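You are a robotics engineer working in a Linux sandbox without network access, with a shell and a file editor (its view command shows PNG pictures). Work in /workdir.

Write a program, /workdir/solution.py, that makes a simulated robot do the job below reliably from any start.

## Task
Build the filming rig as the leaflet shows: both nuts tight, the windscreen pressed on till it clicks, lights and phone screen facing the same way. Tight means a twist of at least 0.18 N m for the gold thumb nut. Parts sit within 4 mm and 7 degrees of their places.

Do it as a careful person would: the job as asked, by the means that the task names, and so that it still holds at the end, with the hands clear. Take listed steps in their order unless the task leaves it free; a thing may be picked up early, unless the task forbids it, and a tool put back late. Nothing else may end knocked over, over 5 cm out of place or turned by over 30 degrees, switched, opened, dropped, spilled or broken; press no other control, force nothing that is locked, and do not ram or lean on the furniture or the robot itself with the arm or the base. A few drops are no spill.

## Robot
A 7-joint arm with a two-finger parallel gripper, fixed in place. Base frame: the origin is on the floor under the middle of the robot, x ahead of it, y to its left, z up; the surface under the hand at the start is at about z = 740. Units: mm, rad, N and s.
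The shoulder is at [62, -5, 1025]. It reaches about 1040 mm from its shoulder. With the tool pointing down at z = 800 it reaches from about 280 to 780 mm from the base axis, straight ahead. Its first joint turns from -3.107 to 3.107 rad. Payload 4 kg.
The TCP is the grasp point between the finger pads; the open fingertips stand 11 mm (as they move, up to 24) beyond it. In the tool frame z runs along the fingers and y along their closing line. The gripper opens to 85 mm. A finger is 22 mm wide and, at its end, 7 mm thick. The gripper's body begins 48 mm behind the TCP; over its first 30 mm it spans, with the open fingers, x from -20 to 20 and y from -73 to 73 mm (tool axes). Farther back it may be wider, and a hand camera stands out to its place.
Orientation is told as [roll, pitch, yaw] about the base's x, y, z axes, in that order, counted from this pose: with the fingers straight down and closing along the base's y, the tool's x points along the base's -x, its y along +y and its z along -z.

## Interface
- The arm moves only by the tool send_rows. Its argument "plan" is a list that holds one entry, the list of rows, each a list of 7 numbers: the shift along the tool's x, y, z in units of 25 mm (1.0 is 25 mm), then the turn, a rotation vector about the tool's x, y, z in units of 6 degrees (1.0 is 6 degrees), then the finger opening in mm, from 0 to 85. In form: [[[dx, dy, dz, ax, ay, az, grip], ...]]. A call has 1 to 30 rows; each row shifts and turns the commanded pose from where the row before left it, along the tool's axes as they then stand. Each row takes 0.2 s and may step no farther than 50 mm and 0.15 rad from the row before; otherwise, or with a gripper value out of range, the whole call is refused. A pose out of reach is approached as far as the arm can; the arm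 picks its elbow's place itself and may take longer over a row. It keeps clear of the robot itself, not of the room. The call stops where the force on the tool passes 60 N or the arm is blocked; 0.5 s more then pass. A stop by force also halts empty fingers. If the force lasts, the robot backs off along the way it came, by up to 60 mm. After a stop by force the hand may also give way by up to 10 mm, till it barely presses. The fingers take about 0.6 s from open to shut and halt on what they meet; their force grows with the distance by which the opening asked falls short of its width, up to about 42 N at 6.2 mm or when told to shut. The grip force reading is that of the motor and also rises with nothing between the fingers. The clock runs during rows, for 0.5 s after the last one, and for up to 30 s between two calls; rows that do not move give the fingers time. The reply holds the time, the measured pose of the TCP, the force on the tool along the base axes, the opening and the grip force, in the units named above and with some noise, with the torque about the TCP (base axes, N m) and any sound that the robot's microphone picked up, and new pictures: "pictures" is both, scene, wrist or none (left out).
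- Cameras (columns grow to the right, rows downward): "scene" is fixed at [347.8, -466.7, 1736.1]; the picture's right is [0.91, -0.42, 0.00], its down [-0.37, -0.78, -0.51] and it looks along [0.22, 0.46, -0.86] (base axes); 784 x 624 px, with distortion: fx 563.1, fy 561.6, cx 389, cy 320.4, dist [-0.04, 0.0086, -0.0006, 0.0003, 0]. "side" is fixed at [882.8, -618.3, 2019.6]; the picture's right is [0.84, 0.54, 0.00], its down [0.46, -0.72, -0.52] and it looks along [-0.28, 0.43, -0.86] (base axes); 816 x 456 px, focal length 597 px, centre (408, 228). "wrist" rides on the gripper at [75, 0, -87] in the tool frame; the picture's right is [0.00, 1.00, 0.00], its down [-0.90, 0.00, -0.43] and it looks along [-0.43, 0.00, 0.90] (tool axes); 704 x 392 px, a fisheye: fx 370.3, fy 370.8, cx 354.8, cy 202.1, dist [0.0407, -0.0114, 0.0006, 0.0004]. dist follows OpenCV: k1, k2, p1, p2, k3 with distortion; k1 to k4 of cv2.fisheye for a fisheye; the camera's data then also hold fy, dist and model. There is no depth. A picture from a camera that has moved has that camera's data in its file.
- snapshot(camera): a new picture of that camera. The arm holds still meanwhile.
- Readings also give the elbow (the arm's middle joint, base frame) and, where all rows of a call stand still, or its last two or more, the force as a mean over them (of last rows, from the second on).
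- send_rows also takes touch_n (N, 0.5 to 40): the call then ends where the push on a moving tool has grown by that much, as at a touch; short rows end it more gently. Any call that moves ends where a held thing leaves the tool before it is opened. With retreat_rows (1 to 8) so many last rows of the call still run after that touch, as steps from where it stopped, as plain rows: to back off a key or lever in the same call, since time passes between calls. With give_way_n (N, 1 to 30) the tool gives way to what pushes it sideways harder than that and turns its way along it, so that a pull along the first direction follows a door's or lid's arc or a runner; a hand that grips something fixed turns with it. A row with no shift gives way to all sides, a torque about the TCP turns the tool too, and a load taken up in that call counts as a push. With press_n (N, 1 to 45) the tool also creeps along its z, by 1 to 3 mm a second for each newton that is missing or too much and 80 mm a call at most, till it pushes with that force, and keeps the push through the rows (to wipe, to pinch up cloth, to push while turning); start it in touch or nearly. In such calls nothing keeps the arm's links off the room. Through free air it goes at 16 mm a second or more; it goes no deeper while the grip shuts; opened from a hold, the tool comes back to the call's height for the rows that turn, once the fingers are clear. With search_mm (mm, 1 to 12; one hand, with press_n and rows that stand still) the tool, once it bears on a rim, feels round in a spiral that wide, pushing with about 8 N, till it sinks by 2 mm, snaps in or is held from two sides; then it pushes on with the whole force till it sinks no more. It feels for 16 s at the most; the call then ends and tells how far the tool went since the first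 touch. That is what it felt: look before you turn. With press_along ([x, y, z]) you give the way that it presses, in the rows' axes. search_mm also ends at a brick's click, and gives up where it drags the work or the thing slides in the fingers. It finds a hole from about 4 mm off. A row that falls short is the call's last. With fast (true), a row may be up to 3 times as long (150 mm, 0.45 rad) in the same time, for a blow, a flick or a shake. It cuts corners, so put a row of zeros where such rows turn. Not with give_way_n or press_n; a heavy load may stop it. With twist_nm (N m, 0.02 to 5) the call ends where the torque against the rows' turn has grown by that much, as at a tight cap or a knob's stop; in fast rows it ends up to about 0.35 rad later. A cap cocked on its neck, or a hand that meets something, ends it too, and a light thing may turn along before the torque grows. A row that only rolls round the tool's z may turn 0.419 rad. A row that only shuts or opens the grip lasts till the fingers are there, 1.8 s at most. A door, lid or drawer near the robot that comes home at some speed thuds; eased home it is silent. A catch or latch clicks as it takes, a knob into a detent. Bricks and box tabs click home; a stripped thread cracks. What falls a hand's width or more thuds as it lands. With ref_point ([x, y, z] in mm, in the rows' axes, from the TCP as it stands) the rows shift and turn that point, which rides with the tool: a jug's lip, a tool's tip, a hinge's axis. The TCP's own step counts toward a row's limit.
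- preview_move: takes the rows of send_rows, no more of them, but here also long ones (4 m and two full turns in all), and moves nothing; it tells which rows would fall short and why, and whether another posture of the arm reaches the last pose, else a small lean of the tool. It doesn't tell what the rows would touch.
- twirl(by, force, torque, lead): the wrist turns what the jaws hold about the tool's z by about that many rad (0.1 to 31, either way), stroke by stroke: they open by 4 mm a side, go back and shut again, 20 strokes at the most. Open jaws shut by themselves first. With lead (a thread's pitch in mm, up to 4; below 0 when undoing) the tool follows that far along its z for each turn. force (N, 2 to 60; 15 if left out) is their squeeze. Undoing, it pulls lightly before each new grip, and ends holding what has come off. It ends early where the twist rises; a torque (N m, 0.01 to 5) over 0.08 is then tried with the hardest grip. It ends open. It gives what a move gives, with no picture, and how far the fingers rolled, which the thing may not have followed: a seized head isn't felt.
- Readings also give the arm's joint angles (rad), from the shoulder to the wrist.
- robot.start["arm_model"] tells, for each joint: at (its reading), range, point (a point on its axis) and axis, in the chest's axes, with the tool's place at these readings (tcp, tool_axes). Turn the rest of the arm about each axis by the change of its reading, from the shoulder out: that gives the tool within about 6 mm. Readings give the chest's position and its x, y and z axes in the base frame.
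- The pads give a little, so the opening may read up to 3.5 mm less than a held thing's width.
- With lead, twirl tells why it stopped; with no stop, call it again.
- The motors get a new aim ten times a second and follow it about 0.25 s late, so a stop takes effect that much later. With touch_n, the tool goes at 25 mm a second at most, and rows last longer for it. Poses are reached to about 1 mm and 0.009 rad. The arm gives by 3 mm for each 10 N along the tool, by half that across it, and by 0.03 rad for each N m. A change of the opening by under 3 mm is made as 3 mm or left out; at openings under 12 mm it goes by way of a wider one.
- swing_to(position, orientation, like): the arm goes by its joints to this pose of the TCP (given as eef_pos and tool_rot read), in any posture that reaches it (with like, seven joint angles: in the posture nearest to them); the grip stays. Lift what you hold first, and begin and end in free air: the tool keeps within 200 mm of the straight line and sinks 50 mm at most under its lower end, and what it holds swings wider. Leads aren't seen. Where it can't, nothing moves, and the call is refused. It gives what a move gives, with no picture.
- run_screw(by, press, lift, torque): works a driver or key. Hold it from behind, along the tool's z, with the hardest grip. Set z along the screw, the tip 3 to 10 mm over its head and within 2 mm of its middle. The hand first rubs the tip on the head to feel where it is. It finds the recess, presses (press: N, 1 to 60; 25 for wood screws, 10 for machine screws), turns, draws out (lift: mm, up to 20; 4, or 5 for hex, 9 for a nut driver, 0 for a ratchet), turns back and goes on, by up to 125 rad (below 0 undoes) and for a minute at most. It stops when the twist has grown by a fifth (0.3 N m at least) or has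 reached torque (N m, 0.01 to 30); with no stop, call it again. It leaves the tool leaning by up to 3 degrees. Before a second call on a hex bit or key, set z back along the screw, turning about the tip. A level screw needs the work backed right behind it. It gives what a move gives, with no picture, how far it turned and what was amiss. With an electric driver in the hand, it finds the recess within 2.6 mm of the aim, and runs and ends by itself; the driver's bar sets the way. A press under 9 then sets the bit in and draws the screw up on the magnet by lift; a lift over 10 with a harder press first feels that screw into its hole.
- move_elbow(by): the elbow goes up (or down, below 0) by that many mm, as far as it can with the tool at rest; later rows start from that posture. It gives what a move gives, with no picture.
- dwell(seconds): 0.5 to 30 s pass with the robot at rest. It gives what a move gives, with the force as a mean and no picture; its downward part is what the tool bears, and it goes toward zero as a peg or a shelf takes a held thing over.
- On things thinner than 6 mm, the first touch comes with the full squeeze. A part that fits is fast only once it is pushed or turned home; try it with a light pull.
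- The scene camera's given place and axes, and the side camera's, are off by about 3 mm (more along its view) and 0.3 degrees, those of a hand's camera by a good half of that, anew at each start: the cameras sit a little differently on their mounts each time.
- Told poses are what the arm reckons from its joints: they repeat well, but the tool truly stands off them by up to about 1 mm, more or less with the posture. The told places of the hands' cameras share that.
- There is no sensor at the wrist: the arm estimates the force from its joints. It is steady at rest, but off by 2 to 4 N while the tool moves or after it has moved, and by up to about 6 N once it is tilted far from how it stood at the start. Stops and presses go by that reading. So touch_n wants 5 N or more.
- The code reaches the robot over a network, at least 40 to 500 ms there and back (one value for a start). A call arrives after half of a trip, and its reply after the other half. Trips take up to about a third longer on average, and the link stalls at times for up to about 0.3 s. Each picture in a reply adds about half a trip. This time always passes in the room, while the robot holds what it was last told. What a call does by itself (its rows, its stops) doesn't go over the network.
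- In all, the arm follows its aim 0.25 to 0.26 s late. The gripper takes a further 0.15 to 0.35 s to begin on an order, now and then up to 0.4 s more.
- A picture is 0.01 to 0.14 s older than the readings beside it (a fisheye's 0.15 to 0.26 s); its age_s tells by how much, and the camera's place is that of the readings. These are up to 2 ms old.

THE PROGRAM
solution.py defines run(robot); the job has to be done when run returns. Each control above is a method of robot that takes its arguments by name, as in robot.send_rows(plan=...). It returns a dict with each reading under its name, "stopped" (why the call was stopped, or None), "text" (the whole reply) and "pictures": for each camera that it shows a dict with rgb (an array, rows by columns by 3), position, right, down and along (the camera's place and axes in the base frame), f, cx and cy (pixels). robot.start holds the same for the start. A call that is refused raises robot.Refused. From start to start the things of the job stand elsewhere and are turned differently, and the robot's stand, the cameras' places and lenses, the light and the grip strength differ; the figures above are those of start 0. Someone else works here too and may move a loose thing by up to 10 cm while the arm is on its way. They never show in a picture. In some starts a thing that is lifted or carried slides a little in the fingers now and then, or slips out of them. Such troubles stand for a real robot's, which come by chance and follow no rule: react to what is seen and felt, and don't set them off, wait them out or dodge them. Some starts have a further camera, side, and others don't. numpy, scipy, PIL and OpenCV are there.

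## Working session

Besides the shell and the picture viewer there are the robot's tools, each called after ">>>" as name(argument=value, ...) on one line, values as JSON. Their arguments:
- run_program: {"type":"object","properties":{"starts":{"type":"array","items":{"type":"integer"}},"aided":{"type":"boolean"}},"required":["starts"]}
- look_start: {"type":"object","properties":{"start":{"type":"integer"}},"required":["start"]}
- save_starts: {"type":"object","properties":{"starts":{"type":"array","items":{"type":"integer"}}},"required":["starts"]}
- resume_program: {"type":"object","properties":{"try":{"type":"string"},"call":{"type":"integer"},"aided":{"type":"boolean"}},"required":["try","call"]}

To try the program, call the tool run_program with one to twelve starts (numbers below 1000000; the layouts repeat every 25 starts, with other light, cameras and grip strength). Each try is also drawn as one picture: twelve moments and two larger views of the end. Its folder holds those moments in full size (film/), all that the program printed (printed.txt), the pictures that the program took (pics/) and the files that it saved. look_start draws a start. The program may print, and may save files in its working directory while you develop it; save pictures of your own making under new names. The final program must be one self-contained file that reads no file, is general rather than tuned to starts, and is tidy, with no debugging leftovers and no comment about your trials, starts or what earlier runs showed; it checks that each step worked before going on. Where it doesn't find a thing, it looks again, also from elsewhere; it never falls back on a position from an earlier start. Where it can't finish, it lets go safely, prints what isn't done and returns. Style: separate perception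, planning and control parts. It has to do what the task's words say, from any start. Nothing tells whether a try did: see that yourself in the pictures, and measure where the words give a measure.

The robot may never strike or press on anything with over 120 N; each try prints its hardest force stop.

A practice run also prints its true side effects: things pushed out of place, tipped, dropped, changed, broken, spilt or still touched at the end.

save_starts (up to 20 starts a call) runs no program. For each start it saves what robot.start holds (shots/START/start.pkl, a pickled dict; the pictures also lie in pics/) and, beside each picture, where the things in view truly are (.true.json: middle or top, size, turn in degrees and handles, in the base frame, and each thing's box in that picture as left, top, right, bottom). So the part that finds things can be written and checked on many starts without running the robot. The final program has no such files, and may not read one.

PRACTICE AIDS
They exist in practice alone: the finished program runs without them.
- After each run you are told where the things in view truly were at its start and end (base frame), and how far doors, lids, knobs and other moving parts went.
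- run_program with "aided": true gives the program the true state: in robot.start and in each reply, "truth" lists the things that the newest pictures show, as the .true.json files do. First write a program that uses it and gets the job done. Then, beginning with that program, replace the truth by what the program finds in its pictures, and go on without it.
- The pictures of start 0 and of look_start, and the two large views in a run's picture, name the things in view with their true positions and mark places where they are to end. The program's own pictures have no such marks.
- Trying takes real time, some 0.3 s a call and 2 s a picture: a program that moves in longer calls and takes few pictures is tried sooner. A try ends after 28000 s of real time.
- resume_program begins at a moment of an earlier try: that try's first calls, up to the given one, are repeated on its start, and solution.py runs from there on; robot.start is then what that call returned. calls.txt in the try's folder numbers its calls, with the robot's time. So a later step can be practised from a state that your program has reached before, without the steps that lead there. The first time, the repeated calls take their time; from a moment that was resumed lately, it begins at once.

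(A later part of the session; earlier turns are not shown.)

```bash
cd /workdir; cat src/30_camera.py src/40_finding.py
```

```text
# =====================================================================================
# Perception: pictures, and fitting the shapes' lines to their edges
# =====================================================================================

# Hue and its leeway in degrees, range of saturation, range of brightness against the table's.
COLOURS = {
    'pink': (342, 18, (0.08, 0.9), (0, 9)), 'blue': (217, 16, (0.25, 2), (0, 9)), 'red': (3, 11, (0.35, 2), (0, 9)),
    'yellow': (50, 14, (0.3, 2), (0, 9)), 'orange': (23, 12, (0.42, 2), (0, 9)), 'wood': (33, 12, (0.13, 0.9), (0, 9)),
    'purple': (270, 25, (0.15, 2), (0.3, 9)), 'copper': (16, 18, (0.1, 2), (0, 9)), 'gold': (46, 13, (0.13, 2), (0, 9)),
    'white': (0, 999, (-1, 0.15), (0.9, 9)), 'paper': (0, 999, (-1, 0.2), (1.05, 9)),
    'grey': (0, 999, (-1, 0.25), (-1, 9)), 'dark': (0, 999, (-1, 2), (-1, 0.7)), 'dusk': (0, 999, (-1, 0.35), (-1, 0.9)),
    'any': (0, 999, (-1, 2), (-1, 9)),
}


def camera_frame(picture):
    u, _, vt = np.linalg.svd(np.array([picture[k] for k in ('right', 'down', 'along')], float).T)
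    return pose(picture['position'], u @ vt)


class View:
    """One picture with its camera; a picture of the hand camera also knows where the hand stood."""

    def __init__(self, picture, tool=None, opening=None, load=None):
        self.rgb = np.ascontiguousarray(picture['rgb'], np.uint8)
        self.told = camera_frame(picture)
        self.frame = self.told
        self.focal = np.array([picture['f'], picture.get('fy', picture['f'])], float)
        self.middle = np.array([picture['cx'], picture['cy']], float) - PIXEL_MIDDLE
        self.dist = np.array(picture.get('dist', np.zeros(5)), float)
        self.fisheye = picture.get('model') == 'fisheye'
        self.size = np.array(self.rgb.shape[1::-1])
        self.tool, self.opening, self.load = tool, opening, load or Solids()
        self.cache = {}

    @property
    def eye(self):
        return self.frame[:3, 3]

    def correct(self, mount_error):
        self.frame = self.told @ mount_error
        self.cache.pop('hand', None)

    def set_load(self, solids):
        self.load = solids
        self.cache.pop('hand', None)

    def from_hand(self, squash=1.0):
        """The same picture with the tool frame as its world, in which the load is narrower by this factor."""
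        view = copy.copy(self)
        view.frame, view.tool = inv(self.tool) @ self.frame, np.eye(4)
        view.cache = {'hand': view.silhouette(finger_shape(self.opening).solids, 1)}
        view.focal = self.focal * (squash, 1)
        return view

    def project(self, points):
        q = (np.asarray(points, float) - self.eye) @ self.frame[:3, :3]
        k = self.dist
        if self.fisheye:
            radius = np.maximum(np.hypot(q[..., 0], q[..., 1]), 1e-9)
            angle = np.minimum(np.arctan2(radius, q[..., 2]), 1.5)
            s = angle ** 2
            flat = q[..., :2] * (angle * (1 + s * (k[0] + s * (k[1] + s * (k[2] + s * k[3])))) / radius)[..., None]
        else:
            flat = np.clip(q[..., :2] / np.maximum(q[..., 2:], 1e-3), -2, 2)
            x, y = flat[..., 0], flat[..., 1]
            s = x * x + y * y
            gain = 1 + s * (k[0] + s * (k[1] + s * k[4]))
            flat = np.stack([x * gain + 2 * k[2] * x * y + k[3] * (s + 2 * x * x),
                             y * gain + k[2] * (s + 2 * y * y) + 2 * k[3] * x * y], -1)
        return flat * self.focal + self.middle

    def rays(self, pixels):
        flat = ((np.asarray(pixels, float) - self.middle) / self.focal).reshape(-1, 1, 2)
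        undistort = cv2.fisheye.undistortPoints if self.fisheye else cv2.undistortPoints
        flat = undistort(flat, np.eye(3), self.dist).reshape(-1, 2)
        return unit(np.column_stack([flat, np.ones(len(flat))])) @ self.frame[:3, :3].T

    def on_level(self, pixels, z):
        rays = self.rays(pixels)
        return self.eye + rays * ((z - self.eye[2]) / np.minimum(rays[:, 2:], -1e-3))

    def inside(self, pixels, border=3):
        return ((pixels >= border) & (pixels <= self.size - 1 - border)).all(-1)

    def flow(self, points):
        """The points' pixels, and the pixels' derivatives (n x 2 x 3) by the points."""
        pixels = self.project(points[:, None] + np.vstack([np.zeros(3), 0.01 * np.eye(3)]))
        return pixels[:, 0], (pixels[:, 1:] - pixels[:, :1]).transpose(0, 2, 1) / 0.01

    def open_at(self, pixels):
        """Which pixels are in the picture and not covered by the hand."""
        return self.inside(pixels) & (lookup(self.hand_mask(), pixels) == 0)

    def shows(self, points, others=None):
        """Which points are in the picture and hidden neither by the hand nor by the other solids."""
        seen = self.open_at(self.project(points))
        if others is not None and len(others) and seen.any():
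            seen[seen] = ~others.crossed(self.eye, points[seen]).any(1)
        return seen

    def silhouette(self, solids, grow=0):
        mask = np.zeros(self.rgb.shape[:2], np.uint8)
        signs = np.array(list(itertools.product((-1, 0, 1), repeat=3)))
        for centre, rot, half, corner in zip(solids.centre, solids.rot, solids.half, solids.corner):
            cut = 0.6 * corner
            points = np.vstack([signs * (half - cut * X), signs * (half - cut * Y)]) @ rot.T + centre
            points = points[(points - self.eye) @ self.frame[:3, 2] > 5]
            if len(points) > 2:
                cv2.fillConvexPoly(mask, cv2.convexHull(np.rint(self.project(points)).astype(np.int32)), 1)
        return cv2.dilate(mask, disc(grow)) if grow else mask

    def hand_mask(self):
        if 'hand' not in self.cache:
            self.cache['hand'] = (self.silhouette(finger_shape(self.opening).solids.moved(self.tool), 5)
                                  | self.silhouette(self.load.moved(self.tool), 4))
        return self.cache['hand']

    def tones(self):
        """Lightness and two colour differences, lightly smoothed."""
        if 'tones' not in self.cache:
            r, g, b = cv2.GaussianBlur(self.rgb.astype(np.float32), (0, 0), 0.6).transpose(2, 0, 1)
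            self.cache['tones'] = np.dstack([(r + 2 * g + b) / 4, 0.6 * (r - g), 0.6 * ((r + g) / 2 - b)])
        return self.cache['tones']

    def likeness(self, colour):
        """How much each pixel looks like the colour (0..1), with the grey table as the reference."""
        if colour.startswith('not '):
            return 1 - self.likeness(colour[4:])
        if 'hsv' not in self.cache:
            rgb = cv2.GaussianBlur(self.rgb.astype(np.float32), (0, 0), 0.8) + 4
            some = rgb[::4, ::4][self.hand_mask()[::4, ::4] == 0]
            plain = some[(np.ptp(some, axis=1) < 0.2 * some.max(1)) & (some.max(1) > 50)]
            grey = np.median(plain, axis=0) if len(plain) > 200 else np.full(3, 150, np.float32)
            self.cache['hsv'] = cv2.cvtColor(rgb / grey, cv2.COLOR_RGB2HSV)
            self.cache['glare'] = np.clip((np.median(rgb, axis=2) - 235) / 25, 0, 0.6)
            self.cache['bleach'] = np.clip((rgb.max(2) - 215) / 70, 0, 0.6)
        if colour not in self.cache:
            hue, saturation, value = self.cache['hsv'].transpose(2, 0, 1)
            middle, width, (pale, rich), (dim, bright) = COLOURS[colour]
            pale = pale * (1 - self.cache['bleach'])
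            terms = [(width - np.abs((hue - middle + 180) % 360 - 180)) / 8, (saturation - pale) / 0.08,
                     (rich - saturation) / 0.08, (value - dim) / 0.25, (bright - value) / 0.25]
            least, most = self.cache['glare'] if bright > 1 else 0, 0.75 if colour in ('grey', 'any') else 1
            self.cache[colour] = np.clip(np.minimum.reduce(terms) + 0.5, least, most).astype(np.float16)
        return self.cache[colour]

    def ridges(self):
        """How clearly each pixel lies on a sharp edge (0..1), across the columns and across the rows."""
        layers = []
        for dx, dy in ((1, 0), (0, 1)):
            power = (cv2.Sobel(self.tones(), -1, dx, dy) ** 2).sum(2) / 64
            near, wide = (np.ones((1 + n * dy, 1 + n * dx), np.uint8) for n in (2, 6))
            layers.append((power - cv2.erode(power, wide)) / (cv2.dilate(power, near) + 6))
        return np.dstack(layers)

    def edges_across(self, pixels, normals, reach):
        """Strength of the edges on a line through each pixel; gives the offsets and a row of strengths each."""
        offsets = np.arange(-reach - 1.5, reach + 1.6, 0.5)
        along = normals[:, ::-1] * (1, -1)
        grid = (pixels[:, None, None] + normals[:, None, None] * offsets[:, None]
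                + along[:, None, None] * np.array([-2.0, -1, 0, 1, 2])[:, None, None]).astype(np.float32)
        tones = cv2.remap(self.tones(), grid.reshape(len(pixels), -1, 2), None, cv2.INTER_LINEAR,
                          borderMode=cv2.BORDER_REPLICATE).reshape(len(pixels), 5, -1, 3).mean(1)
        return offsets[2:-2], norm(tones[:, 4:] + tones[:, 3:-1] - tones[:, 1:-3] - tones[:, :-4]) / 3


def disc(radius):
    return cv2.getStructuringElement(cv2.MORPH_ELLIPSE, (2 * radius + 1, 2 * radius + 1))


def lookup(image, pixels):
    index = np.rint(pixels).astype(int)
    return image[np.clip(index[..., 1], 0, image.shape[0] - 1), np.clip(index[..., 0], 0, image.shape[1] - 1)]


@dataclass
class Matches:
    """Line samples of a shape, paired with the picture's edges."""
    points: np.ndarray     # in the base frame
    slope: np.ndarray      # pixels across the line for each mm that the point moves
    gap: np.ndarray        # pixels from the line to the edge
    weight: np.ndarray     # of the line
    trust: np.ndarray      # 0..1, of the edge
    number: np.ndarray


def match_edges(view, shape, frame, reach, others=None, own_hand=False):
    """Looks up to `reach` pixels to both sides of each visible line for its edge."""
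    points, along, _, weight, number = shape.contours(apply(inv(frame), view.eye))
    points, along = apply(frame, points), along @ frame[:3, :3].T
    keep = view.inside(view.project(points)) if own_hand else view.shows(points, others)
    keep &= norm(np.cross(unit(points - view.eye), along)) > 0.25
    if keep.sum() < 4:
        return None
    points, along, weight, number = points[keep], along[keep], weight[keep], number[keep]
    pixels, flow = view.flow(points)
    run = np.einsum('nij,nj->ni', flow, along)
    normals = unit(run[:, ::-1] * (-1, 1))
    offsets, strength = view.edges_across(pixels, normals, reach)
    before, here, after = strength[:, :-2], strength[:, 1:-1], strength[:, 2:]
    trust = np.clip((here - 1.5) / 4, 0, 1) * (here >= before) * (here > after)
    best = (trust * here ** 0.3 * np.exp(-1.5 * (offsets[1:-1] / reach) ** 2)).argmax(1)
    rows = np.arange(len(best))
    before, here, after = before[rows, best], here[rows, best], after[rows, best]
    gap = offsets[1:-1][best] + np.clip(0.25 * (after - before) / np.maximum(2 * here - before - after, 1e-6), -0.5, 0.5)
    weight = weight * np.minimum(norm(run) * shape.step / 4, 1)
    return Matches(points, np.einsum('ni,nij->nj', normals, flow), gap, weight, trust[rows, best], number)


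def twist_columns(matches, pivot):
    return np.hstack([matches.slope, np.cross(matches.points - pivot, matches.slope)])


def twisted(frame, twist, pivot):
    return shifted(turned_about(frame, twist[3:], pivot), twist[:3])


def robust_step(columns, gap, weight, scale, stiffness, strain):
    """Least squares that discounts outliers, with springs (stiffness) that are already strained."""
    step = np.zeros(columns.shape[1])
    for softness in (2, 1.4, 1, 1):
        w = weight / (1 + ((gap - columns @ step) / (scale * softness)) ** 2) ** 2
        normal = columns.T @ (columns * w[:, None]) + stiffness
        step = np.linalg.solve(normal, columns.T @ (w * gap) - stiffness @ strain)
    return step, normal


def springs(shift, angle, rot=np.eye(3)):
    """Stiffness for a pose that may be off by these mm and radians along the axes of rot."""
    out = np.zeros((6, 6))
    out[:3, :3] = rot @ np.diag(np.broadcast_to(shift, 3) ** -2.0) @ rot.T
    out[3:, 3:] = rot @ np.diag(np.broadcast_to(angle, 3) ** -2.0) @ rot.T
    return out


@dataclass
class Fit:
    frame: np.ndarray
    score: float = 0.0      # share of the visible lines that lie on edges
    amount: float = 0.0     # how much line was visible
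    normal: np.ndarray = None
    colour: float = 0.0     # share of the visible surface that has its colour


def rating(fit):
    return fit.score * fit.colour * fit.amount / (fit.amount + 6)


def fit_pose(shape, frame, views, stiffness, reaches=(6, 4, 2.5, 2), others=None, anchor=None, middle=None):
    """Moves a shape until its lines lie on the edges of the views; springs tie its middle to the anchor pose."""
    middle = shape.solids.centre.mean(0) if middle is None else middle
    anchor = frame if anchor is None else anchor
    fit = Fit(frame)
    for reach in reaches:
        found = [m for m in (match_edges(v, shape, frame, reach, others) for v in views) if m]
        if not found:
            return Fit(frame)
        pivot = apply(frame, middle)
        columns = np.vstack([twist_columns(m, pivot) for m in found])
        gap, weight, trust = (np.concatenate([getattr(m, k) for m in found]) for k in ('gap', 'weight', 'trust'))
        strain = np.concatenate([pivot - apply(anchor, middle), rotvec_of(frame[:3, :3] @ anchor[:3, :3].T)])
        step, normal = robust_step(columns, gap, weight * trust, 0.4 * reach, stiffness, strain)
        frame = twisted(frame, step, pivot)
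        hits = trust * np.exp(-0.5 * ((gap - columns @ step) / 0.8) ** 2)
        fit = Fit(frame, (weight * hits).sum() / weight.sum(), weight.sum(), normal)
    return fit



# =====================================================================================
# Perception: finding things
# =====================================================================================

LYING = springs((30, 30, 0.4), (0.002, 0.002, 0.5))
LOOSE = springs(15, 0.3)
STORED = springs((3, 3, 0.6), (0.02, 0.02, 0.04))


class Field:
    """Views laid over one another on level planes: edges and colours add up in the plane where they truly lie."""

    def __init__(self, views, low, high, cell, known):
        self.views, self.low, self.cell = views, np.asarray(low[:2], float), cell
        self.shape = tuple(4 * np.ceil((high[:2] - self.low) / (4 * cell)).astype(int))
        self.usable, self.tones, self.levels = [], [], {}
        for view in views:
            usable = 1 - np.maximum(view.hand_mask(), view.silhouette(known, 1))
            self.usable.append(np.pad(usable[3:-3, 3:-3], 3))
            blur = 0.4 * cell * view.focal[0] / (view.eye[2] - TABLE_Z)
            self.tones.append(cv2.GaussianBlur(view.tones(), (0, 0), blur))

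    def places(self, cells):
        return self.low + (np.asarray(cells) + 0.5) * self.cell

    def average(self, z, images, convert=lambda image: image):
        blocks = np.stack(np.meshgrid(*(np.arange(1.5, n, 4) for n in self.shape), indexing='ij'), -1)
        points = np.dstack([self.places(blocks), np.full(blocks.shape[:2], z)])
        total, count = 0, 0.25
        for view, usable, image in zip(self.views, self.usable, images):
            steep = (view.eye[2] - z) / norm(points - view.eye)
            grid = cv2.resize(np.dstack([view.project(points), steep]).astype(np.float32), self.shape[::-1])
            pixels = np.ascontiguousarray(grid[..., :2])
            weight = cv2.remap(usable, pixels, None, cv2.INTER_NEAREST) * np.maximum(grid[..., 2], 0)
            flat = cv2.remap(image, pixels, None, cv2.INTER_LINEAR, borderMode=cv2.BORDER_REPLICATE)
            total, count = total + weight * convert(flat), count + weight
        return total / count

    def edges(self, z):
        if z not in self.levels:
            sharp = self.average(z, self.tones, edge_directions)
            soft = cv2.GaussianBlur(np.dstack([sharp.real, sharp.imag]).astype(np.float32), (3, 3), 0.7)
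            self.levels[z] = soft.view(np.complex64).ravel()
        return self.levels[z]

    def colour(self, name, z):
        return self.average(z, [view.likeness(name).astype(np.float32) for view in self.views])


def edge_directions(tones):
    """Edges as complex numbers: the angle is twice that of the gradient, the size nears 1 for a clear edge."""
    gradient = (cv2.Sobel(tones, -1, 0, 1) + 1j * cv2.Sobel(tones, -1, 1, 0)) / 8
    doubled = gradient[..., 0] ** 2 + gradient[..., 1] ** 2 + gradient[..., 2] ** 2
    return doubled / (np.abs(doubled) + 9)


def level_lines(kind, frame, count=90):
    """Samples of the nearly level lines that a thing shows from above: points, directions and weights."""
    eyes = [(TABLE_Z + 450) * Z + 200 * heading(a) for a in spread(0, 2 * math.pi, 1.3)]
    seen = [kind.shape.contours(apply(inv(frame), eye)) for eye in eyes]
    points, along, weight = (np.concatenate([s[i] for s in seen]) for i in (0, 1, 3))
    along = along @ frame[:3, :3].T
    weight = weight * (np.abs(along[:, 2]) < 0.85)
    bearing = np.rint(np.arctan2(along[:, 1], along[:, 0]) / (math.pi / 4)).astype(int) % 4
    weight /= np.sqrt(np.bincount(bearing, weight)[bearing] + 1)
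    chosen = np.random.default_rng(0).choice(len(points), count, p=weight / weight.sum())
    return apply(frame, points[chosen]), along[chosen]


def top_patch(kind, frame):
    """The main colour that a thing shows from above, and samples of where it has it."""
    top = kind.normals @ frame[2, :3] > 0.5
    names, counts = np.unique(kind.paint[top], return_counts=True)
    colour = names[(counts * (names != 'any')).argmax()]
    skin = apply(frame, kind.skin[top & (kind.paint == colour)])
    return colour, skin[np.random.default_rng(0).integers(len(skin), size=30)]


def lying_guesses(kind, frame, plane, allowed):
    """Shifts and turns a thing, which rests at the origin, over the field; yields where its lines and colour agree best."""
    points, along = level_lines(kind, frame)
    levels = TABLE_Z + 2.5 * plane.cell * np.rint((points[:, 2] - TABLE_Z) / (2.5 * plane.cell))
    colour, patch = top_patch(kind, frame)
    tint = plane.colour(colour, patch[:, 2].mean())
    radius = int(norm(np.vstack([points, patch])[:, :2]).max() / plane.cell) + 2
    cells = np.mgrid[radius:plane.shape[0] - radius, radius:plane.shape[1] - radius].reshape(2, -1).T
    cells = cells[cells.sum(1) % 2 == 0]
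    busy = np.abs(plane.edges(np.sort(levels)[len(levels) // 2])).reshape(plane.shape)
    for sign, reach in ((tint, radius // 2), (busy, radius)):
        cells = cells[cv2.dilate(sign, np.ones((2 * reach + 1,) * 2, np.uint8))[tuple(cells.T)] > 0.2]
    cells = cells[allowed(plane.places(cells))]
    if not len(cells):
        return
    flat = cells @ (plane.shape[1], 1)
    span = 2 * math.pi / (kind.turns or 1e3) if abs(frame[2, 2]) > 0.99 else 2 * math.pi
    yaws = spread(0, span, min(0.2, 1.7 / radius))
    scores = np.zeros((len(yaws), len(cells)), np.float32)
    for score, yaw in zip(scores, yaws):
        rot = turn(yaw * Z)[:2, :2]
        lines, spots = (np.rint(p[:, :2] @ rot.T / plane.cell).astype(int) @ (plane.shape[1], 1) for p in (points, patch))
        wanted = (-np.exp(-2j * (np.arctan2(along[:, 1], along[:, 0]) + yaw))).astype(np.complex64)
        for z in np.unique(levels):
            score += (wanted[levels == z] @ plane.edges(z).take(lines[levels == z, None] + flat)).real
        score *= tint.take(spots[:, None] + flat).mean(0) / len(points)
    for _ in range(60):
        row, column = np.unravel_index(scores.argmax(), scores.shape)
        yield scores[row, column], pose((*plane.places(cells[column]), 0), turn(yaws[row] * Z)) @ frame
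        apart = np.abs((yaws - yaws[row] + span / 2) % span - span / 2)
        scores[np.ix_(apart < 0.5, norm(cells - cells[column]) < max(4, 0.15 * radius))] = -1


def colour_agreement(kind, frame, views, others):
    """How well the visible surface has its colours (0..1); each colour counts about alike."""
    found = {}
    pick = np.random.default_rng(0).permutation(len(kind.skin))[:500]
    skin, normals, paint = kind.skin[pick], kind.normals[pick], kind.paint[pick]
    for view in views:
        eye = apply(inv(frame), view.eye)
        seen = (unit(eye - skin) * normals).sum(1) > 0.25
        seen[seen] = view.shows(apply(frame, skin[seen]), others)
        if seen.any():
            seen[seen] = ~kind.shape.solids.crossed(eye, skin[seen] + 1.5 * normals[seen]).any(1)
        for colour in np.unique(paint[seen]):
            pixels = view.project(apply(frame, skin[seen & (paint == colour)]))
            found.setdefault(colour, []).extend(lookup(view.likeness(colour), pixels).astype(float))
    weights = [math.sqrt(len(values)) for values in found.values()]
    return float(np.average([np.mean(v) for v in found.values()], weights=weights)) if found else 0.0


def best_views(kind, frame, views, others, count):
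    points = apply(frame, kind.skin[::max(1, len(kind.skin) // 25)])
    worth = [view.shows(points, others).mean() / norm(points.mean(0) - view.eye) for view in views]
    return [views[i] for i in np.argsort(worth)[::-1][:count] if worth[i] > 0]


def examine(kind, frame, views, others, stiffness, reaches=(6, 4, 2.5, 2), anchor=None, middle=None):
    """Fits a thing from a guessed pose on, and rates the result by its edges and colours."""
    others = others.near(apply(frame, kind.middle), kind.radius + 150)
    views = best_views(kind, frame, views, others, 8 if kind.radius > 250 else 4)
    fit = fit_pose(kind.shape, frame, views, stiffness, reaches, others, anchor, middle)
    fit.colour = colour_agreement(kind, fit.frame, views, others)
    return fit


def polished(kind, fit, views, others, stiffness, nudge=4.0):
    """A line may have caught the edge beside its own: tries again from poses close by, as long as that helps."""
    for _ in range(3):
        frame, rot = fit.frame, fit.frame[:3, :3]
        lengthwise = unit(rot[:, (kind.size * norm(rot[:2].T)).argmax()] * (1, 1, 0))
        ways = [far * way for way in (lengthwise, np.cross(Z, lengthwise)) for far in ((1, 2.5, 4) if kind.large else (1,))]
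        starts = [shifted(frame, side * nudge * way) for way in ways for side in (1, -1)]
        starts += [turned_about(frame, side * 1.5 * nudge / kind.radius * Z, apply(frame, kind.middle)) for side in (1, -1)]
        before = rating(fit)
        fit = max([fit] + [examine(kind, start, views, others, stiffness, (5, 4, 3, 2), frame) for start in starts], key=rating)
        if rating(fit) < before + 0.03:
            break
    return fit


def can_lie(kind, frame, others, play, propped):
    """Whether a thing could lie at this frame, within this play: it is not in the other solids,
    and if it is propped up, it is against one of them and not in the table."""
    points = apply(frame, np.vstack([kind.skin[::3], kind.shape.solids.centre]))
    gap = others.near(apply(frame, kind.middle), kind.radius + 2 * play).distances(points).min(initial=math.inf)
    return gap > -play and (not propped or (gap < 2 * play and points[:, 2].min() > TABLE_Z - play))


def bore_found(fit, views, others):
    """A nut's outline is the same either way up: turns the fit so that its open face is the one that shows a bore."""
    def evidence(frame):
        bore = fit_pose(NUT_BORE, frame, views, springs(0.3, 0.01), (2, 2), others)
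        return (bore.score - 0.3) * bore.amount + 0.5 * frame[2, 2]

    flipped = turned_about(fit.frame, math.pi * fit.frame[:3, 0], apply(fit.frame, NUT.middle))
    return replace(fit, frame=max(fit.frame, flipped, key=evidence))


def search(kind, plane, others, allowed, propped=False):
    """The best fit of a thing that lies somewhere in the field: on the table, or propped up by something."""
    rests = [kind.resting(down) for down in kind.downs]
    if propped:
        rests = [shifted(frame, 20 * Z) for frame in rests]
        rests += [kind.resting(turn(swing_between(-Z, unit(down))) @ (slope * way - Z)) for down in kind.downs
                  for way in (X, Y, -X, -Y) for slope in ((0.3,) if len(kind.downs) > 2 else (0.3, 0.75))]
    guesses = [itertools.islice((guess for guess in lying_guesses(kind, rest, plane, allowed)
                                 if can_lie(kind, guess[1], others, 9 if propped else 6, propped)), 10) for rest in rests]
    ranked = sorted(((score * 0.95 ** rank, frame) for some in guesses for rank, (score, frame) in enumerate(some)),
                    key=lambda guess: -guess[0])
    fits, stiffness = [], LOOSE if propped else LYING
    for score, frame in ranked[:30 if propped else 14]:
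        if score > 0.35 * ranked[0][0]:
            reach = 2 * plane.cell * max(v.focal[0] / norm(v.eye - frame[:3, 3]) for v in plane.views)
            fit = examine(kind, frame, plane.views, others, stiffness, (max(reach, 5), max(reach / 2, 4), 3, 2, 2))
            if can_lie(kind, fit.frame, others, 4, propped):
                fits.append(fit)
    better = [polished(kind, fit, plane.views, others, stiffness) for fit in sorted(fits, key=rating)[-2:]]
    fits += [fit for fit in better if can_lie(kind, fit.frame, others, 5, propped)]
    best = max(fits, key=rating, default=Fit(np.eye(4)))
    return bore_found(best, plane.views, others) if kind is NUT and fits else best


def calibrate_fixed(view, things):
    """How a fixed camera truly sits against its told place: it must see the things where they have been found."""
    shape = Shape(4)
    for thing in things:
        shape.join(thing.kind.shape, thing.frame)
    fit = fit_pose(shape, np.eye(4), [view], springs(4, 0.005), (9, 7, 5, 4, 3, 2, 2), middle=view.eye)
    return inv(fit.frame @ view.told) @ view.told


def calibrate(views, things=()):
    """How the hand camera truly sits against its told place: the finger pads must be where the hand has them,
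    and the things (which are refitted) must be at the same place in all views."""
    ties = [springs(2.0, 0.005)] + [springs((30, 30, 0.7), (0.0005, 0.0005, 0.5))] * len(things)
    strain = np.zeros((len(ties), 6))
    for reach in (4, 3, 2, 2) if things else (9, 6, 4, 3, 2):
        found = []
        for view in views:
            error = inv(view.told) @ view.frame
            strain[0] = *error[:3, 3], *rotvec_of(error[:3, :3])
            seen = [match_edges(view, finger_shape(view.opening), view.tool, reach, own_hand=True)]
            seen += [match_edges(view, thing.kind.shape, thing.frame, reach) for thing in things]
            for index, m in enumerate(seen):
                if m:
                    columns = np.zeros((len(m.gap), len(ties), 6))
                    columns[:, 0] = -(twist_columns(m, view.eye).reshape(-1, 3) @ view.frame[:3, :3]).reshape(-1, 6)
                    if index:
                        columns[:, index] = twist_columns(m, things[index - 1].frame[:3, 3])
                    found.append((columns.reshape(len(m.gap), -1), m.gap, m.weight * m.trust * (1 if index else 0.2)))
        step = robust_step(*map(np.concatenate, zip(*found)), 0.4 * reach, block_diag(*ties), strain.ravel())[0]
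        strain += step.reshape(-1, 6)
        for thing, twist in zip(things, step.reshape(-1, 6)[1:]):
            thing.frame = twisted(thing.frame, twist, thing.frame[:3, 3])
        for view in views:
            view.correct(pose(strain[0, :3], turn(strain[0, 3:])))
    return pose(strain[0, :3], turn(strain[0, 3:]))
```

```bash
cd /workdir; cat src/45_world.py src/47_closeup.py src/90_job.py
```

```text
# =====================================================================================
# Perception: the picture of the whole table
# =====================================================================================

WANTED = (BAR, PEG_BLOCK, SLOTTED_BLOCK, BASE, RING_LIGHT, POP_SHIELD, PHONE, FILTER, MICROPHONE,
          CRADLE, MOUNT, WINDSCREEN, NUT, NUT, LEAFLET, BATTERY, FILL_LIGHT)
ABSENT, PRESENT, CONVINCING, CERTAIN = 0.15, 0.25, 0.34, 0.45    # ratings of a fit


def is_stored(thing):
    """Whether a part stands in one of the blocks."""
    return (not thing.seat and any(kind is thing.kind for kind, _, _ in STORES)
            and tilt_of(thing.frame) < 0.3 and thing.frame[2, 3] > TABLE_Z + 3)


def displacement(thing, frame):
    """How far, at the most, a thing's surface is from where it would be at this frame."""
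    points = thing.kind.skin * (1 if thing.kind.turns else Z)
    return norm(apply(frame, points) - apply(thing.frame, points)).max()


@dataclass
class World:
    """The table and the things that have been found on it."""
    table: np.ndarray = None
    things: list = field(default_factory=list)
    origins: dict = field(default_factory=dict)    # where each sort of thing was first found
    caution: float = 1.0                           # the share of its usual distance that the hand keeps from things

    def copy(self):
        return replace(self, things=[replace(thing) for thing in self.things])

    def with_moved(self, thing, frame):
        """A copy in which the thing stands at this frame, and the thing's counterpart in it."""
        world = self.copy()
        twin = world.things[self.things.index(thing)]
        world.move(twin, frame)
        return world, twin

    def loose(self, kind):
        return [thing for thing in self.all(kind) if not thing.seat]

    def open_seats(self):
        return [seat for seat in SEATS if not any(thing.seat is seat for thing in self.things)]

    def all(self, kind):
        return [thing for thing in self.things if thing.kind is kind]

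    def the(self, kind):
        return self.all(kind)[0]

    def missing(self):
        return [kind for i, kind in enumerate(WANTED) if WANTED[:i + 1].count(kind) > len(self.all(kind))]

    def lacks_parts(self):
        return any(kind.holds or kind is BASE for kind in self.missing())

    def solids(self, *left_out):
        return Solids.union([thing.solids for thing in self.things if thing not in left_out])

    def riders(self, thing):
        """What goes along when this thing is moved."""
        direct = [t for t in self.things if (t.seat.host is thing.kind if t.seat else
                                             is_stored(t) and any(s[:2] == (t.kind, thing.kind) for s in STORES))]
        return direct + [t for rider in direct for t in self.riders(rider)]

    def move(self, thing, frame):
        change = frame @ inv(thing.frame)
        for t in (thing, *self.riders(thing)):
            t.frame = pose(apply(change, t.frame[:3, 3]), turn(rotvec_of(change[:3, :3] @ t.frame[:3, :3])))

    def ready_seats(self, kind):
        """The open seats for a part whose host is in the rig, each with its pose."""
        hosts = [thing for thing in self.things if thing.seat or thing.kind is BASE]
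        return [(seat, host.frame @ pose(seat.place)) for seat in self.open_seats() if seat.kind is kind
                for host in hosts if host.kind is seat.host]

    def add(self, kind, frame):
        """Takes in a thing that has been found; a push-fit part that sits in its seat counts as part of the rig."""
        thing = Thing(kind, frame)
        self.origins.setdefault(kind, frame[:3, 3])
        for seat, home in self.ready_seats(kind):
            if seat.push and displacement(thing, kind.nearest_alike(home, frame)) < 5:
                thing = Thing(kind, home, seat)
        self.things.append(thing)

    def strike_off(self, thing):
        gone = (thing, *self.riders(thing))
        self.things = [t for t in self.things if t not in gone]

    def inset(self, places):
        """How far these places lie within the table's edges."""
        local = (places[..., :2] - self.table[:2, 3]) @ self.table[:2, :2]
        return (TABLE.size[:2] / 2 - np.abs(local)).min(-1)

    def find_table(self, views, bearing):
        guess = SHOULDER + 600 * heading(bearing)
        plane = Field(views, guess - 1150, guess + 1150, 8, Solids())
        fit = search(TABLE, plane, Solids(), lambda places: norm(places - guess[:2]) < 400)
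        if rating(fit) > 0.25:
            away = (fit.frame[:3, 3] - SHOULDER) @ fit.frame[:3, 1] > 0
            self.table = fit.frame if away else fit.frame @ HALF_TURN

    def search_berths(self, kind, views):
        """The best fit of a part among the places where the blocks or the rig hold it."""
        berths = [block.frame @ pose(place) for stored, block_kind, place in STORES if stored is kind
                  for block in self.all(block_kind)] + [home for _, home in self.ready_seats(kind)]
        frames = [berth @ pose(rot=turn(i * math.pi / 2 * Z)) for berth in berths for i in range(4 // (kind.turns or 4))]
        others = self.solids()
        return max((examine(kind, frame, views, others, STORED) for frame in frames), key=rating, default=Fit(np.eye(4)))

    def search_near(self, kind, place, radius, views, *left_out):
        """The best fit of a thing round a place. The table's edges easily pass for a thing's, so fits there count less."""
        others, reach = self.solids(*left_out), radius + kind.radius + 15
        plane = Field(views, place - reach, place + reach, 4 if kind.large else 2, others)

        def allowed(places):
            return (norm(places - place[:2]) < radius) & (self.inset(places) > 0)

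        def best(propped):
            fit = search(kind, plane, others, allowed, propped)
            return replace(fit, score=fit.score * (0.7 if self.inset(apply(fit.frame, kind.skin)).min() < 8 else 1))

        lying = best(False)
        propped = lying if rating(lying) > 0.55 or kind.large else best(True)
        return propped if rating(propped) > 1.15 * rating(lying) else lying

    def search_table(self, kind, plane):
        """The best fit of a thing anywhere on the table; doubtful places are searched more closely."""
        best, tried = Fit(np.eye(4)), [SHOULDER[:2]]

        def allowed(places):
            untried = (norm(places[:, None] - tried) > 70).all(1)
            return untried & (self.inset(places) > (0.7 * kind.size[1] if kind.large else 35 * kind.stands))

        while rating(best) < CONVINCING and len(tried) < 5:
            fit = search(kind, plane, self.solids(), allowed)
            if rating(fit) > CERTAIN or not fit.amount:
                return max(best, fit, key=rating)
            place = apply(fit.frame, kind.middle)
            best = max(best, fit, self.search_near(kind, place, 70, plane.views), key=rating)
            tried.append(place[:2])
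        return best

    def find_missing(self, views, kinds=WANTED, convincing=CONVINCING):
        """Searches the blocks and the whole table for what has not been found yet."""
        corners, fields = apply(self.table, TABLE.skin), {}
        for kind in [kind for kind in self.missing() if kind in kinds]:
            fit = self.search_berths(kind, views)
            if rating(fit) < (0.85 * convincing if is_stored(Thing(kind, fit.frame)) else CERTAIN):
                cell, border = (4, 200) if kind.large else (2.5, 50)
                if cell not in fields:
                    fields[cell] = Field(views, corners.min(0) - border, corners.max(0) + border, cell, self.solids())
                fit = max(fit, self.search_table(kind, fields[cell]), key=rating)
                if rating(fit) < convincing:
                    continue
            self.add(kind, fit.frame)


def survey(views, bearing):
    """Finds the table, which lies toward the bearing, and the things on it; also gives how the hand camera sits."""
    world, mount_error = World(), calibrate(views)
    world.find_table(views, bearing)
    if world.table is not None:
        world.find_missing(views, (BAR, PEG_BLOCK, SLOTTED_BLOCK))
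        mount_error = calibrate(views, world.things)
        world.find_missing(views)
    return world, mount_error

# =====================================================================================
# Perception: following things from close by
# =====================================================================================

RESTING = springs((5, 5, 0.6), (0.002, 0.002, 0.1))
STANDING = springs((5, 5, 0.6), (0.005, 0.005, 0.03))
HOSTING = springs((1.5, 1.5, 0.5), (0.005, 0.005, 0.02))
SEATED = springs((0.8, 0.8, 4), (0.03, 0.03, 0.03))


def visible_share(thing, views, others):
    """How much of a thing the best of the views shows."""
    points = apply(thing.frame, thing.kind.skin[::max(1, len(thing.kind.skin) // 40)])
    others = others.near(thing.middle, thing.kind.radius + 150)
    return max(view.shows(points, others).mean() for view in views)


def refit(world, thing, views):
    """A new fit of a thing that should be about where it was."""
    stiffness = STANDING if thing.seat or is_stored(thing) else RESTING
    others = world.solids(thing)
    fit = examine(thing.kind, thing.frame, views, others, stiffness, (7, 4, 2.5, 2))
    if rating(fit) < 0.6:
        fit = polished(thing.kind, fit, views, others, stiffness, 2.5)
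    return fit


def find_again(world, thing, views, doubt=CERTAIN):
    """Refits a thing; if that rates below `doubt`, it is also searched for round its place."""
    fit = refit(world, thing, views)
    if rating(fit) < doubt and not thing.seat and not is_stored(thing):
        elsewhere = world.search_near(thing.kind, thing.middle, 140, views, thing, *world.riders(thing))
        if rating(elsewhere) > max(1.15 * rating(fit), CONVINCING):
            return replace(elsewhere, frame=thing.kind.nearest_alike(elsewhere.frame, thing.frame))
    return fit


def note_changes(world, views, *left_out, doubt=ABSENT):
    """Checks all that the views show well and takes note of what has been moved.
    Gives the things that were found elsewhere, and those that were not found."""
    moved, gone = [], []
    for thing in world.things:
        near = [view for view in views if norm(view.eye - thing.middle) < 600]
        in_rig = thing.seat or (thing.kind is BASE and world.riders(thing))
        if in_rig or thing in left_out or not near or visible_share(thing, near, world.solids(thing)) < 0.7:
            continue
        fit = find_again(world, thing, near, doubt)
        if rating(fit) < ABSENT:
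            gone.append(thing)
        elif rating(fit) > CONVINCING and displacement(thing, fit.frame) > 8:
            world.move(thing, fit.frame)
            moved.append(thing)
    return moved, gone


def follow_rig(world, views):
    """Finds the base again, together with all that has been fitted to it."""
    base, shape = world.the(BASE), Shape(4)
    parts = [base, *world.riders(base)]
    for part in parts:
        shape.join(part.kind.shape, inv(base.frame) @ part.frame)
    rig = Thing(Kind('rig', shape), base.frame)
    fit = find_again(World(world.table, [rig] + [t for t in world.things if t not in parts]), rig, views)
    if rating(fit) > PRESENT:
        world.move(base, BASE.nearest_alike(fit.frame, base.frame))


def fit_in_seat(world, thing, views):
    return examine(thing.kind, thing.frame, views, world.solids(thing), SEATED)


def has_fallen(world, thing, views):
    """Whether a part of the rig is plainly not in its seat, or is hardly seen there but lies near by."""
    fit = fit_in_seat(world, thing, views)
    return rating(fit) < ABSENT and (
        (fit.score < 0.14 and fit.amount > 80)
        or rating(world.search_near(thing.kind, thing.middle, 250, views, thing, *world.riders(thing))) > CONVINCING)


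def stands_proud(world, thing, views):
    """Whether a part of the rig is seen to stand too high in its seat."""
    others = world.solids(thing)
    fits = [examine(thing.kind, shifted(thing.frame, up * Z), views, others, HOSTING) for up in (0, 2, 4, 7, 10, 13, 16)]
    return max(map(rating, fits[2:])) > max(1.08 * max(map(rating, fits[:2])), PRESENT)


# =====================================================================================
# The job
# =====================================================================================

MOST_SETBACKS, MOST_TRIES = 16, 14


class Job:
    """Works through the leaflet, and recovers from what goes wrong on the way."""

    def __init__(self, robot):
        self.worker = Worker(robot)
        self.troubles = (Setback, robot.Refused)
        self.tries = dict.fromkeys(SEATS, 0)
        self.drags = 0
        self.first_base_frame = self.last_put_aside = None

    @property
    def world(self):
        return self.worker.world

    def run(self):
        self.worker.first_survey()
        if not self.world.all(BASE):
            print('Not done: the base of the rig was not found, so nothing was built.')
            return
        self.first_base_frame = self.world.the(BASE).frame
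        self.persist(self.make_room, 5)
        self.persist(self.build, MOST_SETBACKS)
        self.withdraw()
        left = ', '.join(f'{seat.kind.name} (step {seat.panel})' for seat in self.world.open_seats())
        print(f'Not done: these parts are not fitted: {left}.' if left else 'The rig is built.')

    def persist(self, stage, most_setbacks):
        for count in range(most_setbacks):
            try:
                self.recover(after_setback=count > 0)
                stage()
                return
            except self.troubles as trouble:
                print(f'Setback: {trouble}.')

    def recover(self, after_setback):
        """Empties the hand, and makes sure of where things are."""
        worker = self.worker
        if worker.load:
            self.put_aside(worker.load)
        unexplained = after_setback and not worker.lost
        worker.find_lost()
        if unexplained or self.world.lacks_parts():
            worker.review()
        if unexplained or any(thing.seat and not thing.checked for thing in self.world.things):
            check_rig(worker)

    def put_aside(self, load):
        """A part that cannot stand is hard to take up once it lies flat, so it first gets a try at a berth."""
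        kind = load.thing.kind
        berths = [berth for seat, _ in self.world.ready_seats(kind) for berth in berth_targets(self.world, seat)
                  if not self.world.the(berth.seat.host).seat] if not kind.stands and load is not self.last_put_aside else []
        target, self.last_put_aside = best_target(Space(self.world), kind, load.grasp, berths), load
        if target:
            Fitting(self.worker, target).run()
        else:
            self.worker.lay_down()

    def make_room(self):
        """Settles which way the rig faces, and moves what would be in its way or hard to get at beside it."""
        base = self.world.the(BASE)
        while not self.world.lacks_parts():
            facing, drag, awkward = plan_site(self.world, self.first_base_frame, 3 * 4 ** self.drags)
            if not drag:
                base.frame = base.frame @ facing
                for thing in awkward:
                    self.stand_aside(thing)
                return
            self.drags += 1
            self.worker.drag_base(drag)

    def stand_aside(self, thing):
        for _ in range(3):
            transfer = plan_transfer(self.world, thing)
            if not transfer or self.carry_out(thing, transfer):
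                return

    def carry_out(self, thing, transfer):
        """Gives False if things have been moved, so that the transfer must be planned anew."""
        if not self.worker.take(thing, transfer.grasp):
            return False
        if transfer.target.seat:
            Fitting(self.worker, transfer.target).run()
        else:
            self.worker.lay_down(transfer.target)
        return True

    def build(self):
        while self.world.open_seats():
            panel = self.world.open_seats()[0].panel
            seats = [seat for seat in self.world.open_seats() if seat.panel == panel and self.tries[seat] < MOST_TRIES]
            if not seats:
                return
            self.advance(sorted(seats, key=lambda seat: self.tries[seat] // 5))
        check_rig(self.worker)

    def advance(self, seats):
        """Brings a part nearer to the first of these seats for which there is a way."""
        for seat in seats:
            pinned = self.tries[seat] > 3 or any(map(is_stored, self.world.loose(seat.kind)))
            for caution in (1.0, 0.4) if pinned else (1.0,):
                self.world.caution = caution
                thing, transfer = plan_step(self.world, seat)
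                if transfer:
                    self.tries[seat] += 1
                    self.carry_out(thing, transfer)
                    return
        for seat in seats:
            self.tries[seat] += 3
            for thing in self.world.loose(seat.kind):
                path = None if is_stored(thing) else plan_shove(self.world, thing)
                if path:
                    self.worker.shove(thing, path)
                    return
        raise Setback(f'no way was found to take the {seats[0].kind.name}')

    def withdraw(self):
        """Sets down what is still held, and takes the hand up clear of everything."""
        worker = self.worker
        for _ in range(3):
            with contextlib.suppress(*self.troubles):
                if worker.load:
                    worker.set_down_by_touch()
        high = raised(worker.arm.aim, TABLE_Z + 330)
        if high is not None:
            with contextlib.suppress(*self.troubles):
                worker.try_travel(high)


def run(robot):
    Job(robot).run()
```

```bash
cd /workdir; cat src/75_worker.py
```

```text
# =====================================================================================
# Control: looking, carrying, taking and setting down
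# =====================================================================================

FOAM_SQUEEZE, THIN = 14.0, 13.0


class Setback(Exception):
    """A step did not work; it may be tried again."""


@dataclass
class Load:
    thing: Thing           # keeps the pose at which it was taken
    taken: Grasp
    outline: Outline
    in_hand: np.ndarray    # the part's pose in the tool frame
    sure: np.ndarray       # that pose when it was last known for sure
    has_slid: bool = False
    askew: bool = False    # it sits in no way that the cameras can make out
    false_alarms: int = 0  # slides that the hand camera saw and the scene camera did not

    @property
    def in_doubt(self):
        return self.in_hand is not self.sure

    @property
    def grasp(self):
        return replace(self.taken, hand=inv(self.in_hand))

    @property
    def solids(self):
        return self.thing.kind.shape.solids.moved(self.in_hand)


class Worker:
    """The arm with its camera, what it knows of the table, and what it holds."""

    def __init__(self, robot):
        self.arm, self.world = Arm(robot), World()
        self.scene = scene = View(robot.start['pictures']['scene'], self.arm.tool, self.arm.opening)
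        self.bearing = bearing_of(scene.on_level(scene.middle[None], TABLE_Z)[0] - SHOULDER)
        self.mount_error, self.scene_error = np.eye(4), np.eye(4)
        self.load = None
        self.lost = []     # things that are not where they were last known to be

    # ----- moving about -----

    def body(self):
        if self.load:
            return laden_body(self.arm.opening, self.load.thing.kind, self.load.in_hand)
        return hand_body(round(min(self.arm.opening, WIDEST)))

    def untwist(self):
        """The arm may tip its wrist over by itself; then it rises until it has room to swing back. Tells whether it had."""
        arm, space, twisted = self.arm, Space(self.world), self.arm.joints[5] < 0
        for _ in range(6 if twisted else 0):
            here = raised(arm.aim, 0)
            if here is not None and space.along_swing(self.body(), arm.joints, posture(here)) > 10:
                arm.swing(arm.joints, posture(here))
                break
            arm.move_by(50 * Z)
        return twisted

    def try_travel(self, goal):
        """Takes the hand and its load through free space to the goal; gives False if there is no way.
        Where the arm falls short, the rest of the way is planned anew."""
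        arm, space, body = self.arm, Space(self.world), self.body()
        for _ in range(3):
            route = plan_route(space, body, arm.aim, goal)
            if route is None:
                return False
            up, postures, down = route
            arrived = arm.move(*up)
            if postures and self.untwist():
                continue
            arrived = (arrived and (not postures or arm.swing(*postures, functools.partial(space.may_swing, body)))
                       and arm.move(*down))
            stopped = arm.reply['stopped']
            self.check_hold()
            if arrived:
                return True
            if stopped:
                break
        raise Setback('the arm was stopped on its way')

    def travel(self, goal):
        if not self.try_travel(goal):
            raise Setback('there is no free way')

    def set_fingers(self, opening):
        """Opens or shuts the empty hand, after rising as far as that takes room."""
        space, body, low = Space(self.world), hand_body(round(opening)), self.arm.aim
        if space.clearance(body, low) < 3:
            stands = (raised(low, low[2, 3] + up) for up in range(30, 300, 30))
            self.travel(next((stand for stand in stands if stand is not None and space.clearance(body, stand) > 3), low))
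        self.arm.grip(opening)

    # ----- looking -----

    def look(self):
        picture = self.arm.picture()
        self.check_hold()
        view = View(picture, self.arm.tool, self.arm.opening, self.load and self.load.solids)
        view.correct(self.mount_error)
        return view

    def look_from(self, stands):
        """Views from those of the stands, well above the table, that the hand can get to."""
        views = []
        for stand in stands:
            if self.try_travel(stand):
                if not self.load and self.arm.asked < WIDEST:
                    self.set_fingers(WIDEST)
                views.append(self.look())
        return views or [self.look()]

    def look_over(self, place):
        return self.look_from(stands_over(Space(self.world), self.body() + hand_body(WIDEST), place))

    def look_at_rig(self):
        views = self.look_over(apply(self.world.the(BASE).frame, POST_TOP * Z))
        follow_rig(self.world, views)
        return views

    def first_survey(self):
        """Looks over the whole table, learns how the cameras sit, and finds the things."""
        views = [self.look()]
        for again in (False, True):
            openings = itertools.chain((60, 30), itertools.repeat(WIDEST))
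            for stand, opening in zip(survey_stands(self.bearing, again), openings):
                if self.arm.swing(self.arm.joints, posture(stand)):
                    if opening != self.arm.asked:
                        self.arm.grip(opening)
                    views.append(self.look())
            self.world, self.mount_error = survey(views, self.bearing)
            if not self.world.missing():
                break
        if self.world.things:
            self.world.find_missing(views, convincing=PRESENT)
            self.scene_error = calibrate_fixed(self.scene, self.world.things)

    def review(self):
        """Looks over the whole table again, for what has been moved and for what is missing."""
        world, views = self.world, []
        for again in (False, True):
            views += self.look_from(survey_stands(self.bearing, again))
            follow_rig(world, views)
            for thing in note_changes(world, views, world.the(BASE), doubt=CERTAIN)[1]:
                world.strike_off(thing)
            world.find_missing(views, convincing=PRESENT if again else CONVINCING)
            if not world.missing():
                return

    def find_lost(self):
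        """Looks for each lost thing round the place where it was lost."""
        world = self.world
        while self.lost:
            thing = self.lost.pop()
            views = self.look_over(np.append(thing.middle[:2], TABLE_Z))
            fit = world.search_berths(thing.kind, views)
            if rating(fit) < CERTAIN:
                fit = max(fit, world.search_near(thing.kind, thing.middle, 200, views), key=rating)
            if rating(fit) > CONVINCING:
                world.add(thing.kind, fit.frame)
            for other in note_changes(world, views, world.the(BASE))[1]:
                world.strike_off(other)

    def lose(self, thing):
        self.world.strike_off(thing)
        self.lost.append(thing)
        raise Setback(f'the {thing.kind.name} is not where it should be')

    # ----- taking and holding -----

    def approach(self, thing, ready):
        """Comes up to a thing, looking at it from the side and from the ready pose.
        Tells whether it, and all round it, still stood as expected."""
        world, views = self.world, []
        for stand in vantages(Space(world), self.body(), ready, thing, world.solids(thing))[:1] + [ready]:
            self.travel(stand)
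            views.append(self.look())
            if len(views) > 1 and any(thing in some for some in note_changes(world, views[-1:])):
                return False
            fit = find_again(world, thing, views)
            if rating(fit) < PRESENT:
                self.lose(thing)
            moved = displacement(thing, fit.frame) > 6
            world.move(thing, fit.frame)
            if moved or (len(views) == 1 and note_changes(world, views, thing)[0]):
                return False
        return True

    def get_level_with(self, thing):
        """Beside a thin thing, the fingertips feel for the table and stay just above it."""
        if apply(thing.frame, thing.kind.skin)[:, 2].max() < TABLE_Z + THIN and self.arm.lower(9, touch=7):
            self.arm.move_by(0.8 * Z, speed=20)

    def close_on(self, thing, tool, width):
        """Moves the open fingers in and shuts them on a thing of this width."""
        arm, ready, opening = self.arm, self.arm.aim, self.arm.asked
        if not arm.move(backed(tool, STAND_OFF - 8), tool, speed=60, touch_n=14):
            arm.move(ready, speed=100)
            raise Setback(f'the fingers met something at the {thing.kind.name}')
        self.get_level_with(thing)
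        if thing.kind is WINDSCREEN:
            arm.grip(width - FOAM_SQUEEZE, rows=5)
        elif not max(width - 3.6, 0.8) < arm.grip(0) < width + 3:
            arm.grip(opening)
            arm.move(ready, speed=100)
            raise Setback(f'the fingers missed the {thing.kind.name}')

    def take(self, thing, grasp):
        """Takes a thing up; gives False if things have been moved, so that the transfer must be planned anew."""
        self.set_fingers(grasp.opening)
        try:
            if not self.approach(thing, backed(grasp.tool_at(thing.kind, thing.frame), STAND_OFF)):
                return False
            tool = grasp.tool_at(thing.kind, thing.frame)
            self.close_on(thing, tool, grasp.width)
        except Setback:
            thing.failed += (grasp.hand,)
            raise
        self.world.strike_off(thing)
        in_hand = inv(self.arm.tool) @ tool @ inv(grasp.hand)
        in_hand[1, 3] = inv(grasp.hand)[1, 3]
        load = self.load = Load(thing, grasp, Outline(thing.kind), in_hand, in_hand)
        load.in_hand = load.outline.learn(in_hand, self.look())
        if not (thing.kind is RING_LIGHT and can_roll(RING_LIGHT, in_hand)):
            load.sure = load.in_hand
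        self.arm.move_by(LIFT * Z, speed=50)
        self.check_hold()
        return True

    def note_slip(self):
        self.lost.append(Thing(self.load.thing.kind, self.arm.tool @ self.load.in_hand))
        self.load = None
        raise Setback(f'the {self.lost[-1].kind.name} slipped out of the fingers')

    def check_hold(self):
        """The fingers' opening tells whether a part is still held; for foam, which gives way, it only confirms a slip."""
        arm, load = self.arm, self.load
        if load:
            least = 0 if load.thing.kind is WINDSCREEN else 0.9 * load.taken.width - 1.5
            if arm.stopped_by('left the tool'):
                arm.rest(4)
                least = max(least, arm.asked + 0.7)
            if arm.opening < least:
                self.note_slip()

    def look_at_load(self):
        """Gives a new view and the held part's pose in the tool frame; a slide in the fingers is taken note of."""
        view, load = self.look(), self.load
        if load.thing.kind is WINDSCREEN and not load.outline.is_there(load.in_hand, view):
            self.note_slip()
        in_hand, slid = load.outline.locate(load.in_hand, view)
        if slid and load.false_alarms < 2:
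            load.in_hand, load.has_slid = in_hand, True
            view.set_load(load.solids)
        return view, load.in_hand if slid else in_hand

    def show_load(self):
        """Holds the part up to the scene camera, which sees it from the side, and takes note of how it sits."""
        arm, load, kind = self.arm, self.load, self.load.thing.kind
        stands = showing_stands(self.world, self.scene, self.body(), arm.aim)
        for count, stand in enumerate(itertools.islice(stands, 0 if kind is NUT else 2)):
            self.travel(stand)
            view, outline = self.look(), Outline(kind)
            side_view = View(arm.snapshot('scene'), arm.tool, arm.opening)
            side_view.correct(self.scene_error)
            in_hand = outline.measure(load.sure, view, side_view)
            if in_hand is not None:
                slid = displacement(Thing(kind, load.sure), in_hand) > 3
                load.false_alarms += load.in_doubt and not slid
                load.in_hand, load.outline, load.has_slid = in_hand, outline, load.has_slid or slid
                break
            if count and load.in_doubt and kind.stands:
                load.askew = True
                raise Setback(f'the {kind.name} sits askew in the fingers')
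        load.sure = load.in_hand

    # ----- setting down and pushing -----

    def let_go(self, frame, seat=None):
        """Opens the fingers, leaving the part at this frame, and draws back."""
        thing = Thing(self.load.thing.kind, frame, seat)
        self.arm.grip(self.load.taken.release)
        self.load = None
        self.world.things.append(thing)
        self.arm.move(backed(self.arm.tool, STAND_OFF), speed=100)
        return thing

    def lay_down(self, target=None):
        """Sets the held part on the table, at the target if that can still be reached."""
        arm, load, world = self.arm, self.load, self.world
        for _ in range(0 if load.askew else 5):
            if not target or not best_target(Space(world), load.thing.kind, load.grasp, [target]):
                target = plan_parking(world, load.thing, load.grasp)
            if not target:
                break
            self.travel(shifted(target.frame @ inv(load.in_hand), target.drop * Z))
            view, in_hand = self.look_at_load()
            home = target.frame @ inv(in_hand)
            if load.in_doubt:
                self.show_load()
            elif not note_changes(world, [view])[0] and angle_between(home, arm.aim) < 0.1:
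                arm.move(shifted(home, target.drop * Z), speed=60)
                arm.lower(target.drop + 0.5)
                self.check_hold()
                thing = self.let_go(target.frame)
                if rating(refit(world, thing, [self.look()])) < PRESENT:
                    self.lose(thing)
                return
        self.set_down_by_touch()

    def set_down_by_touch(self):
        """Lowers the held part, however it sits in the fingers, onto a free place and lets go; it must be found anew."""
        arm, load = self.arm, self.load
        for place in free_places(self.world, load.thing):
            tool = pose(place, turn((bearing_of(place - SHOULDER) + math.pi) * Z) @ FINGERS_DOWN)
            if self.try_travel(shifted(tool, (self.body().points[:, 2].max() + 30) * Z)):
                break
        arm.lower(arm.aim[2, 3] - TABLE_Z)
        self.lose(self.let_go(arm.tool @ load.in_hand))

    def shove(self, thing, path):
        """Pushes a thing over the table with the shut fingertips, and finds it again."""
        arm, (ready, start, end, clear) = self.arm, path
        self.set_fingers(0)
        if self.approach(thing, ready):
            if arm.move(start, speed=60, touch_n=12):
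                self.get_level_with(thing)
                arm.move_by(end[:3, 3] - start[:3, 3], speed=40, touch_n=18)
            arm.move_by(clear[:3, 3] - end[:3, 3], speed=100)
            self.world.strike_off(thing)
            self.lost.append(thing)
            self.find_lost()

    def drag_base(self, drag):
        """Draws the base a little aside by one of its posts, and finds it again."""
        arm, base = self.arm, self.world.the(BASE)
        path = [inv(base.frame) @ tool for tool in drag_path(self.world, drag)]
        self.set_fingers(40)
        if self.approach(base, backed(base.frame @ path[0], STAND_OFF)):
            path = [base.frame @ hand for hand in path]
            self.close_on(base, path[0], 20)
            arm.glide([shifted(tool, 2.5 * Z) for tool in path] + path[-1:], speed=30)
            arm.grip(40)
            arm.move_by(STAND_OFF * Z)
            self.world.move(base, drag.base_at(base.frame))
            self.look_at_rig()
```

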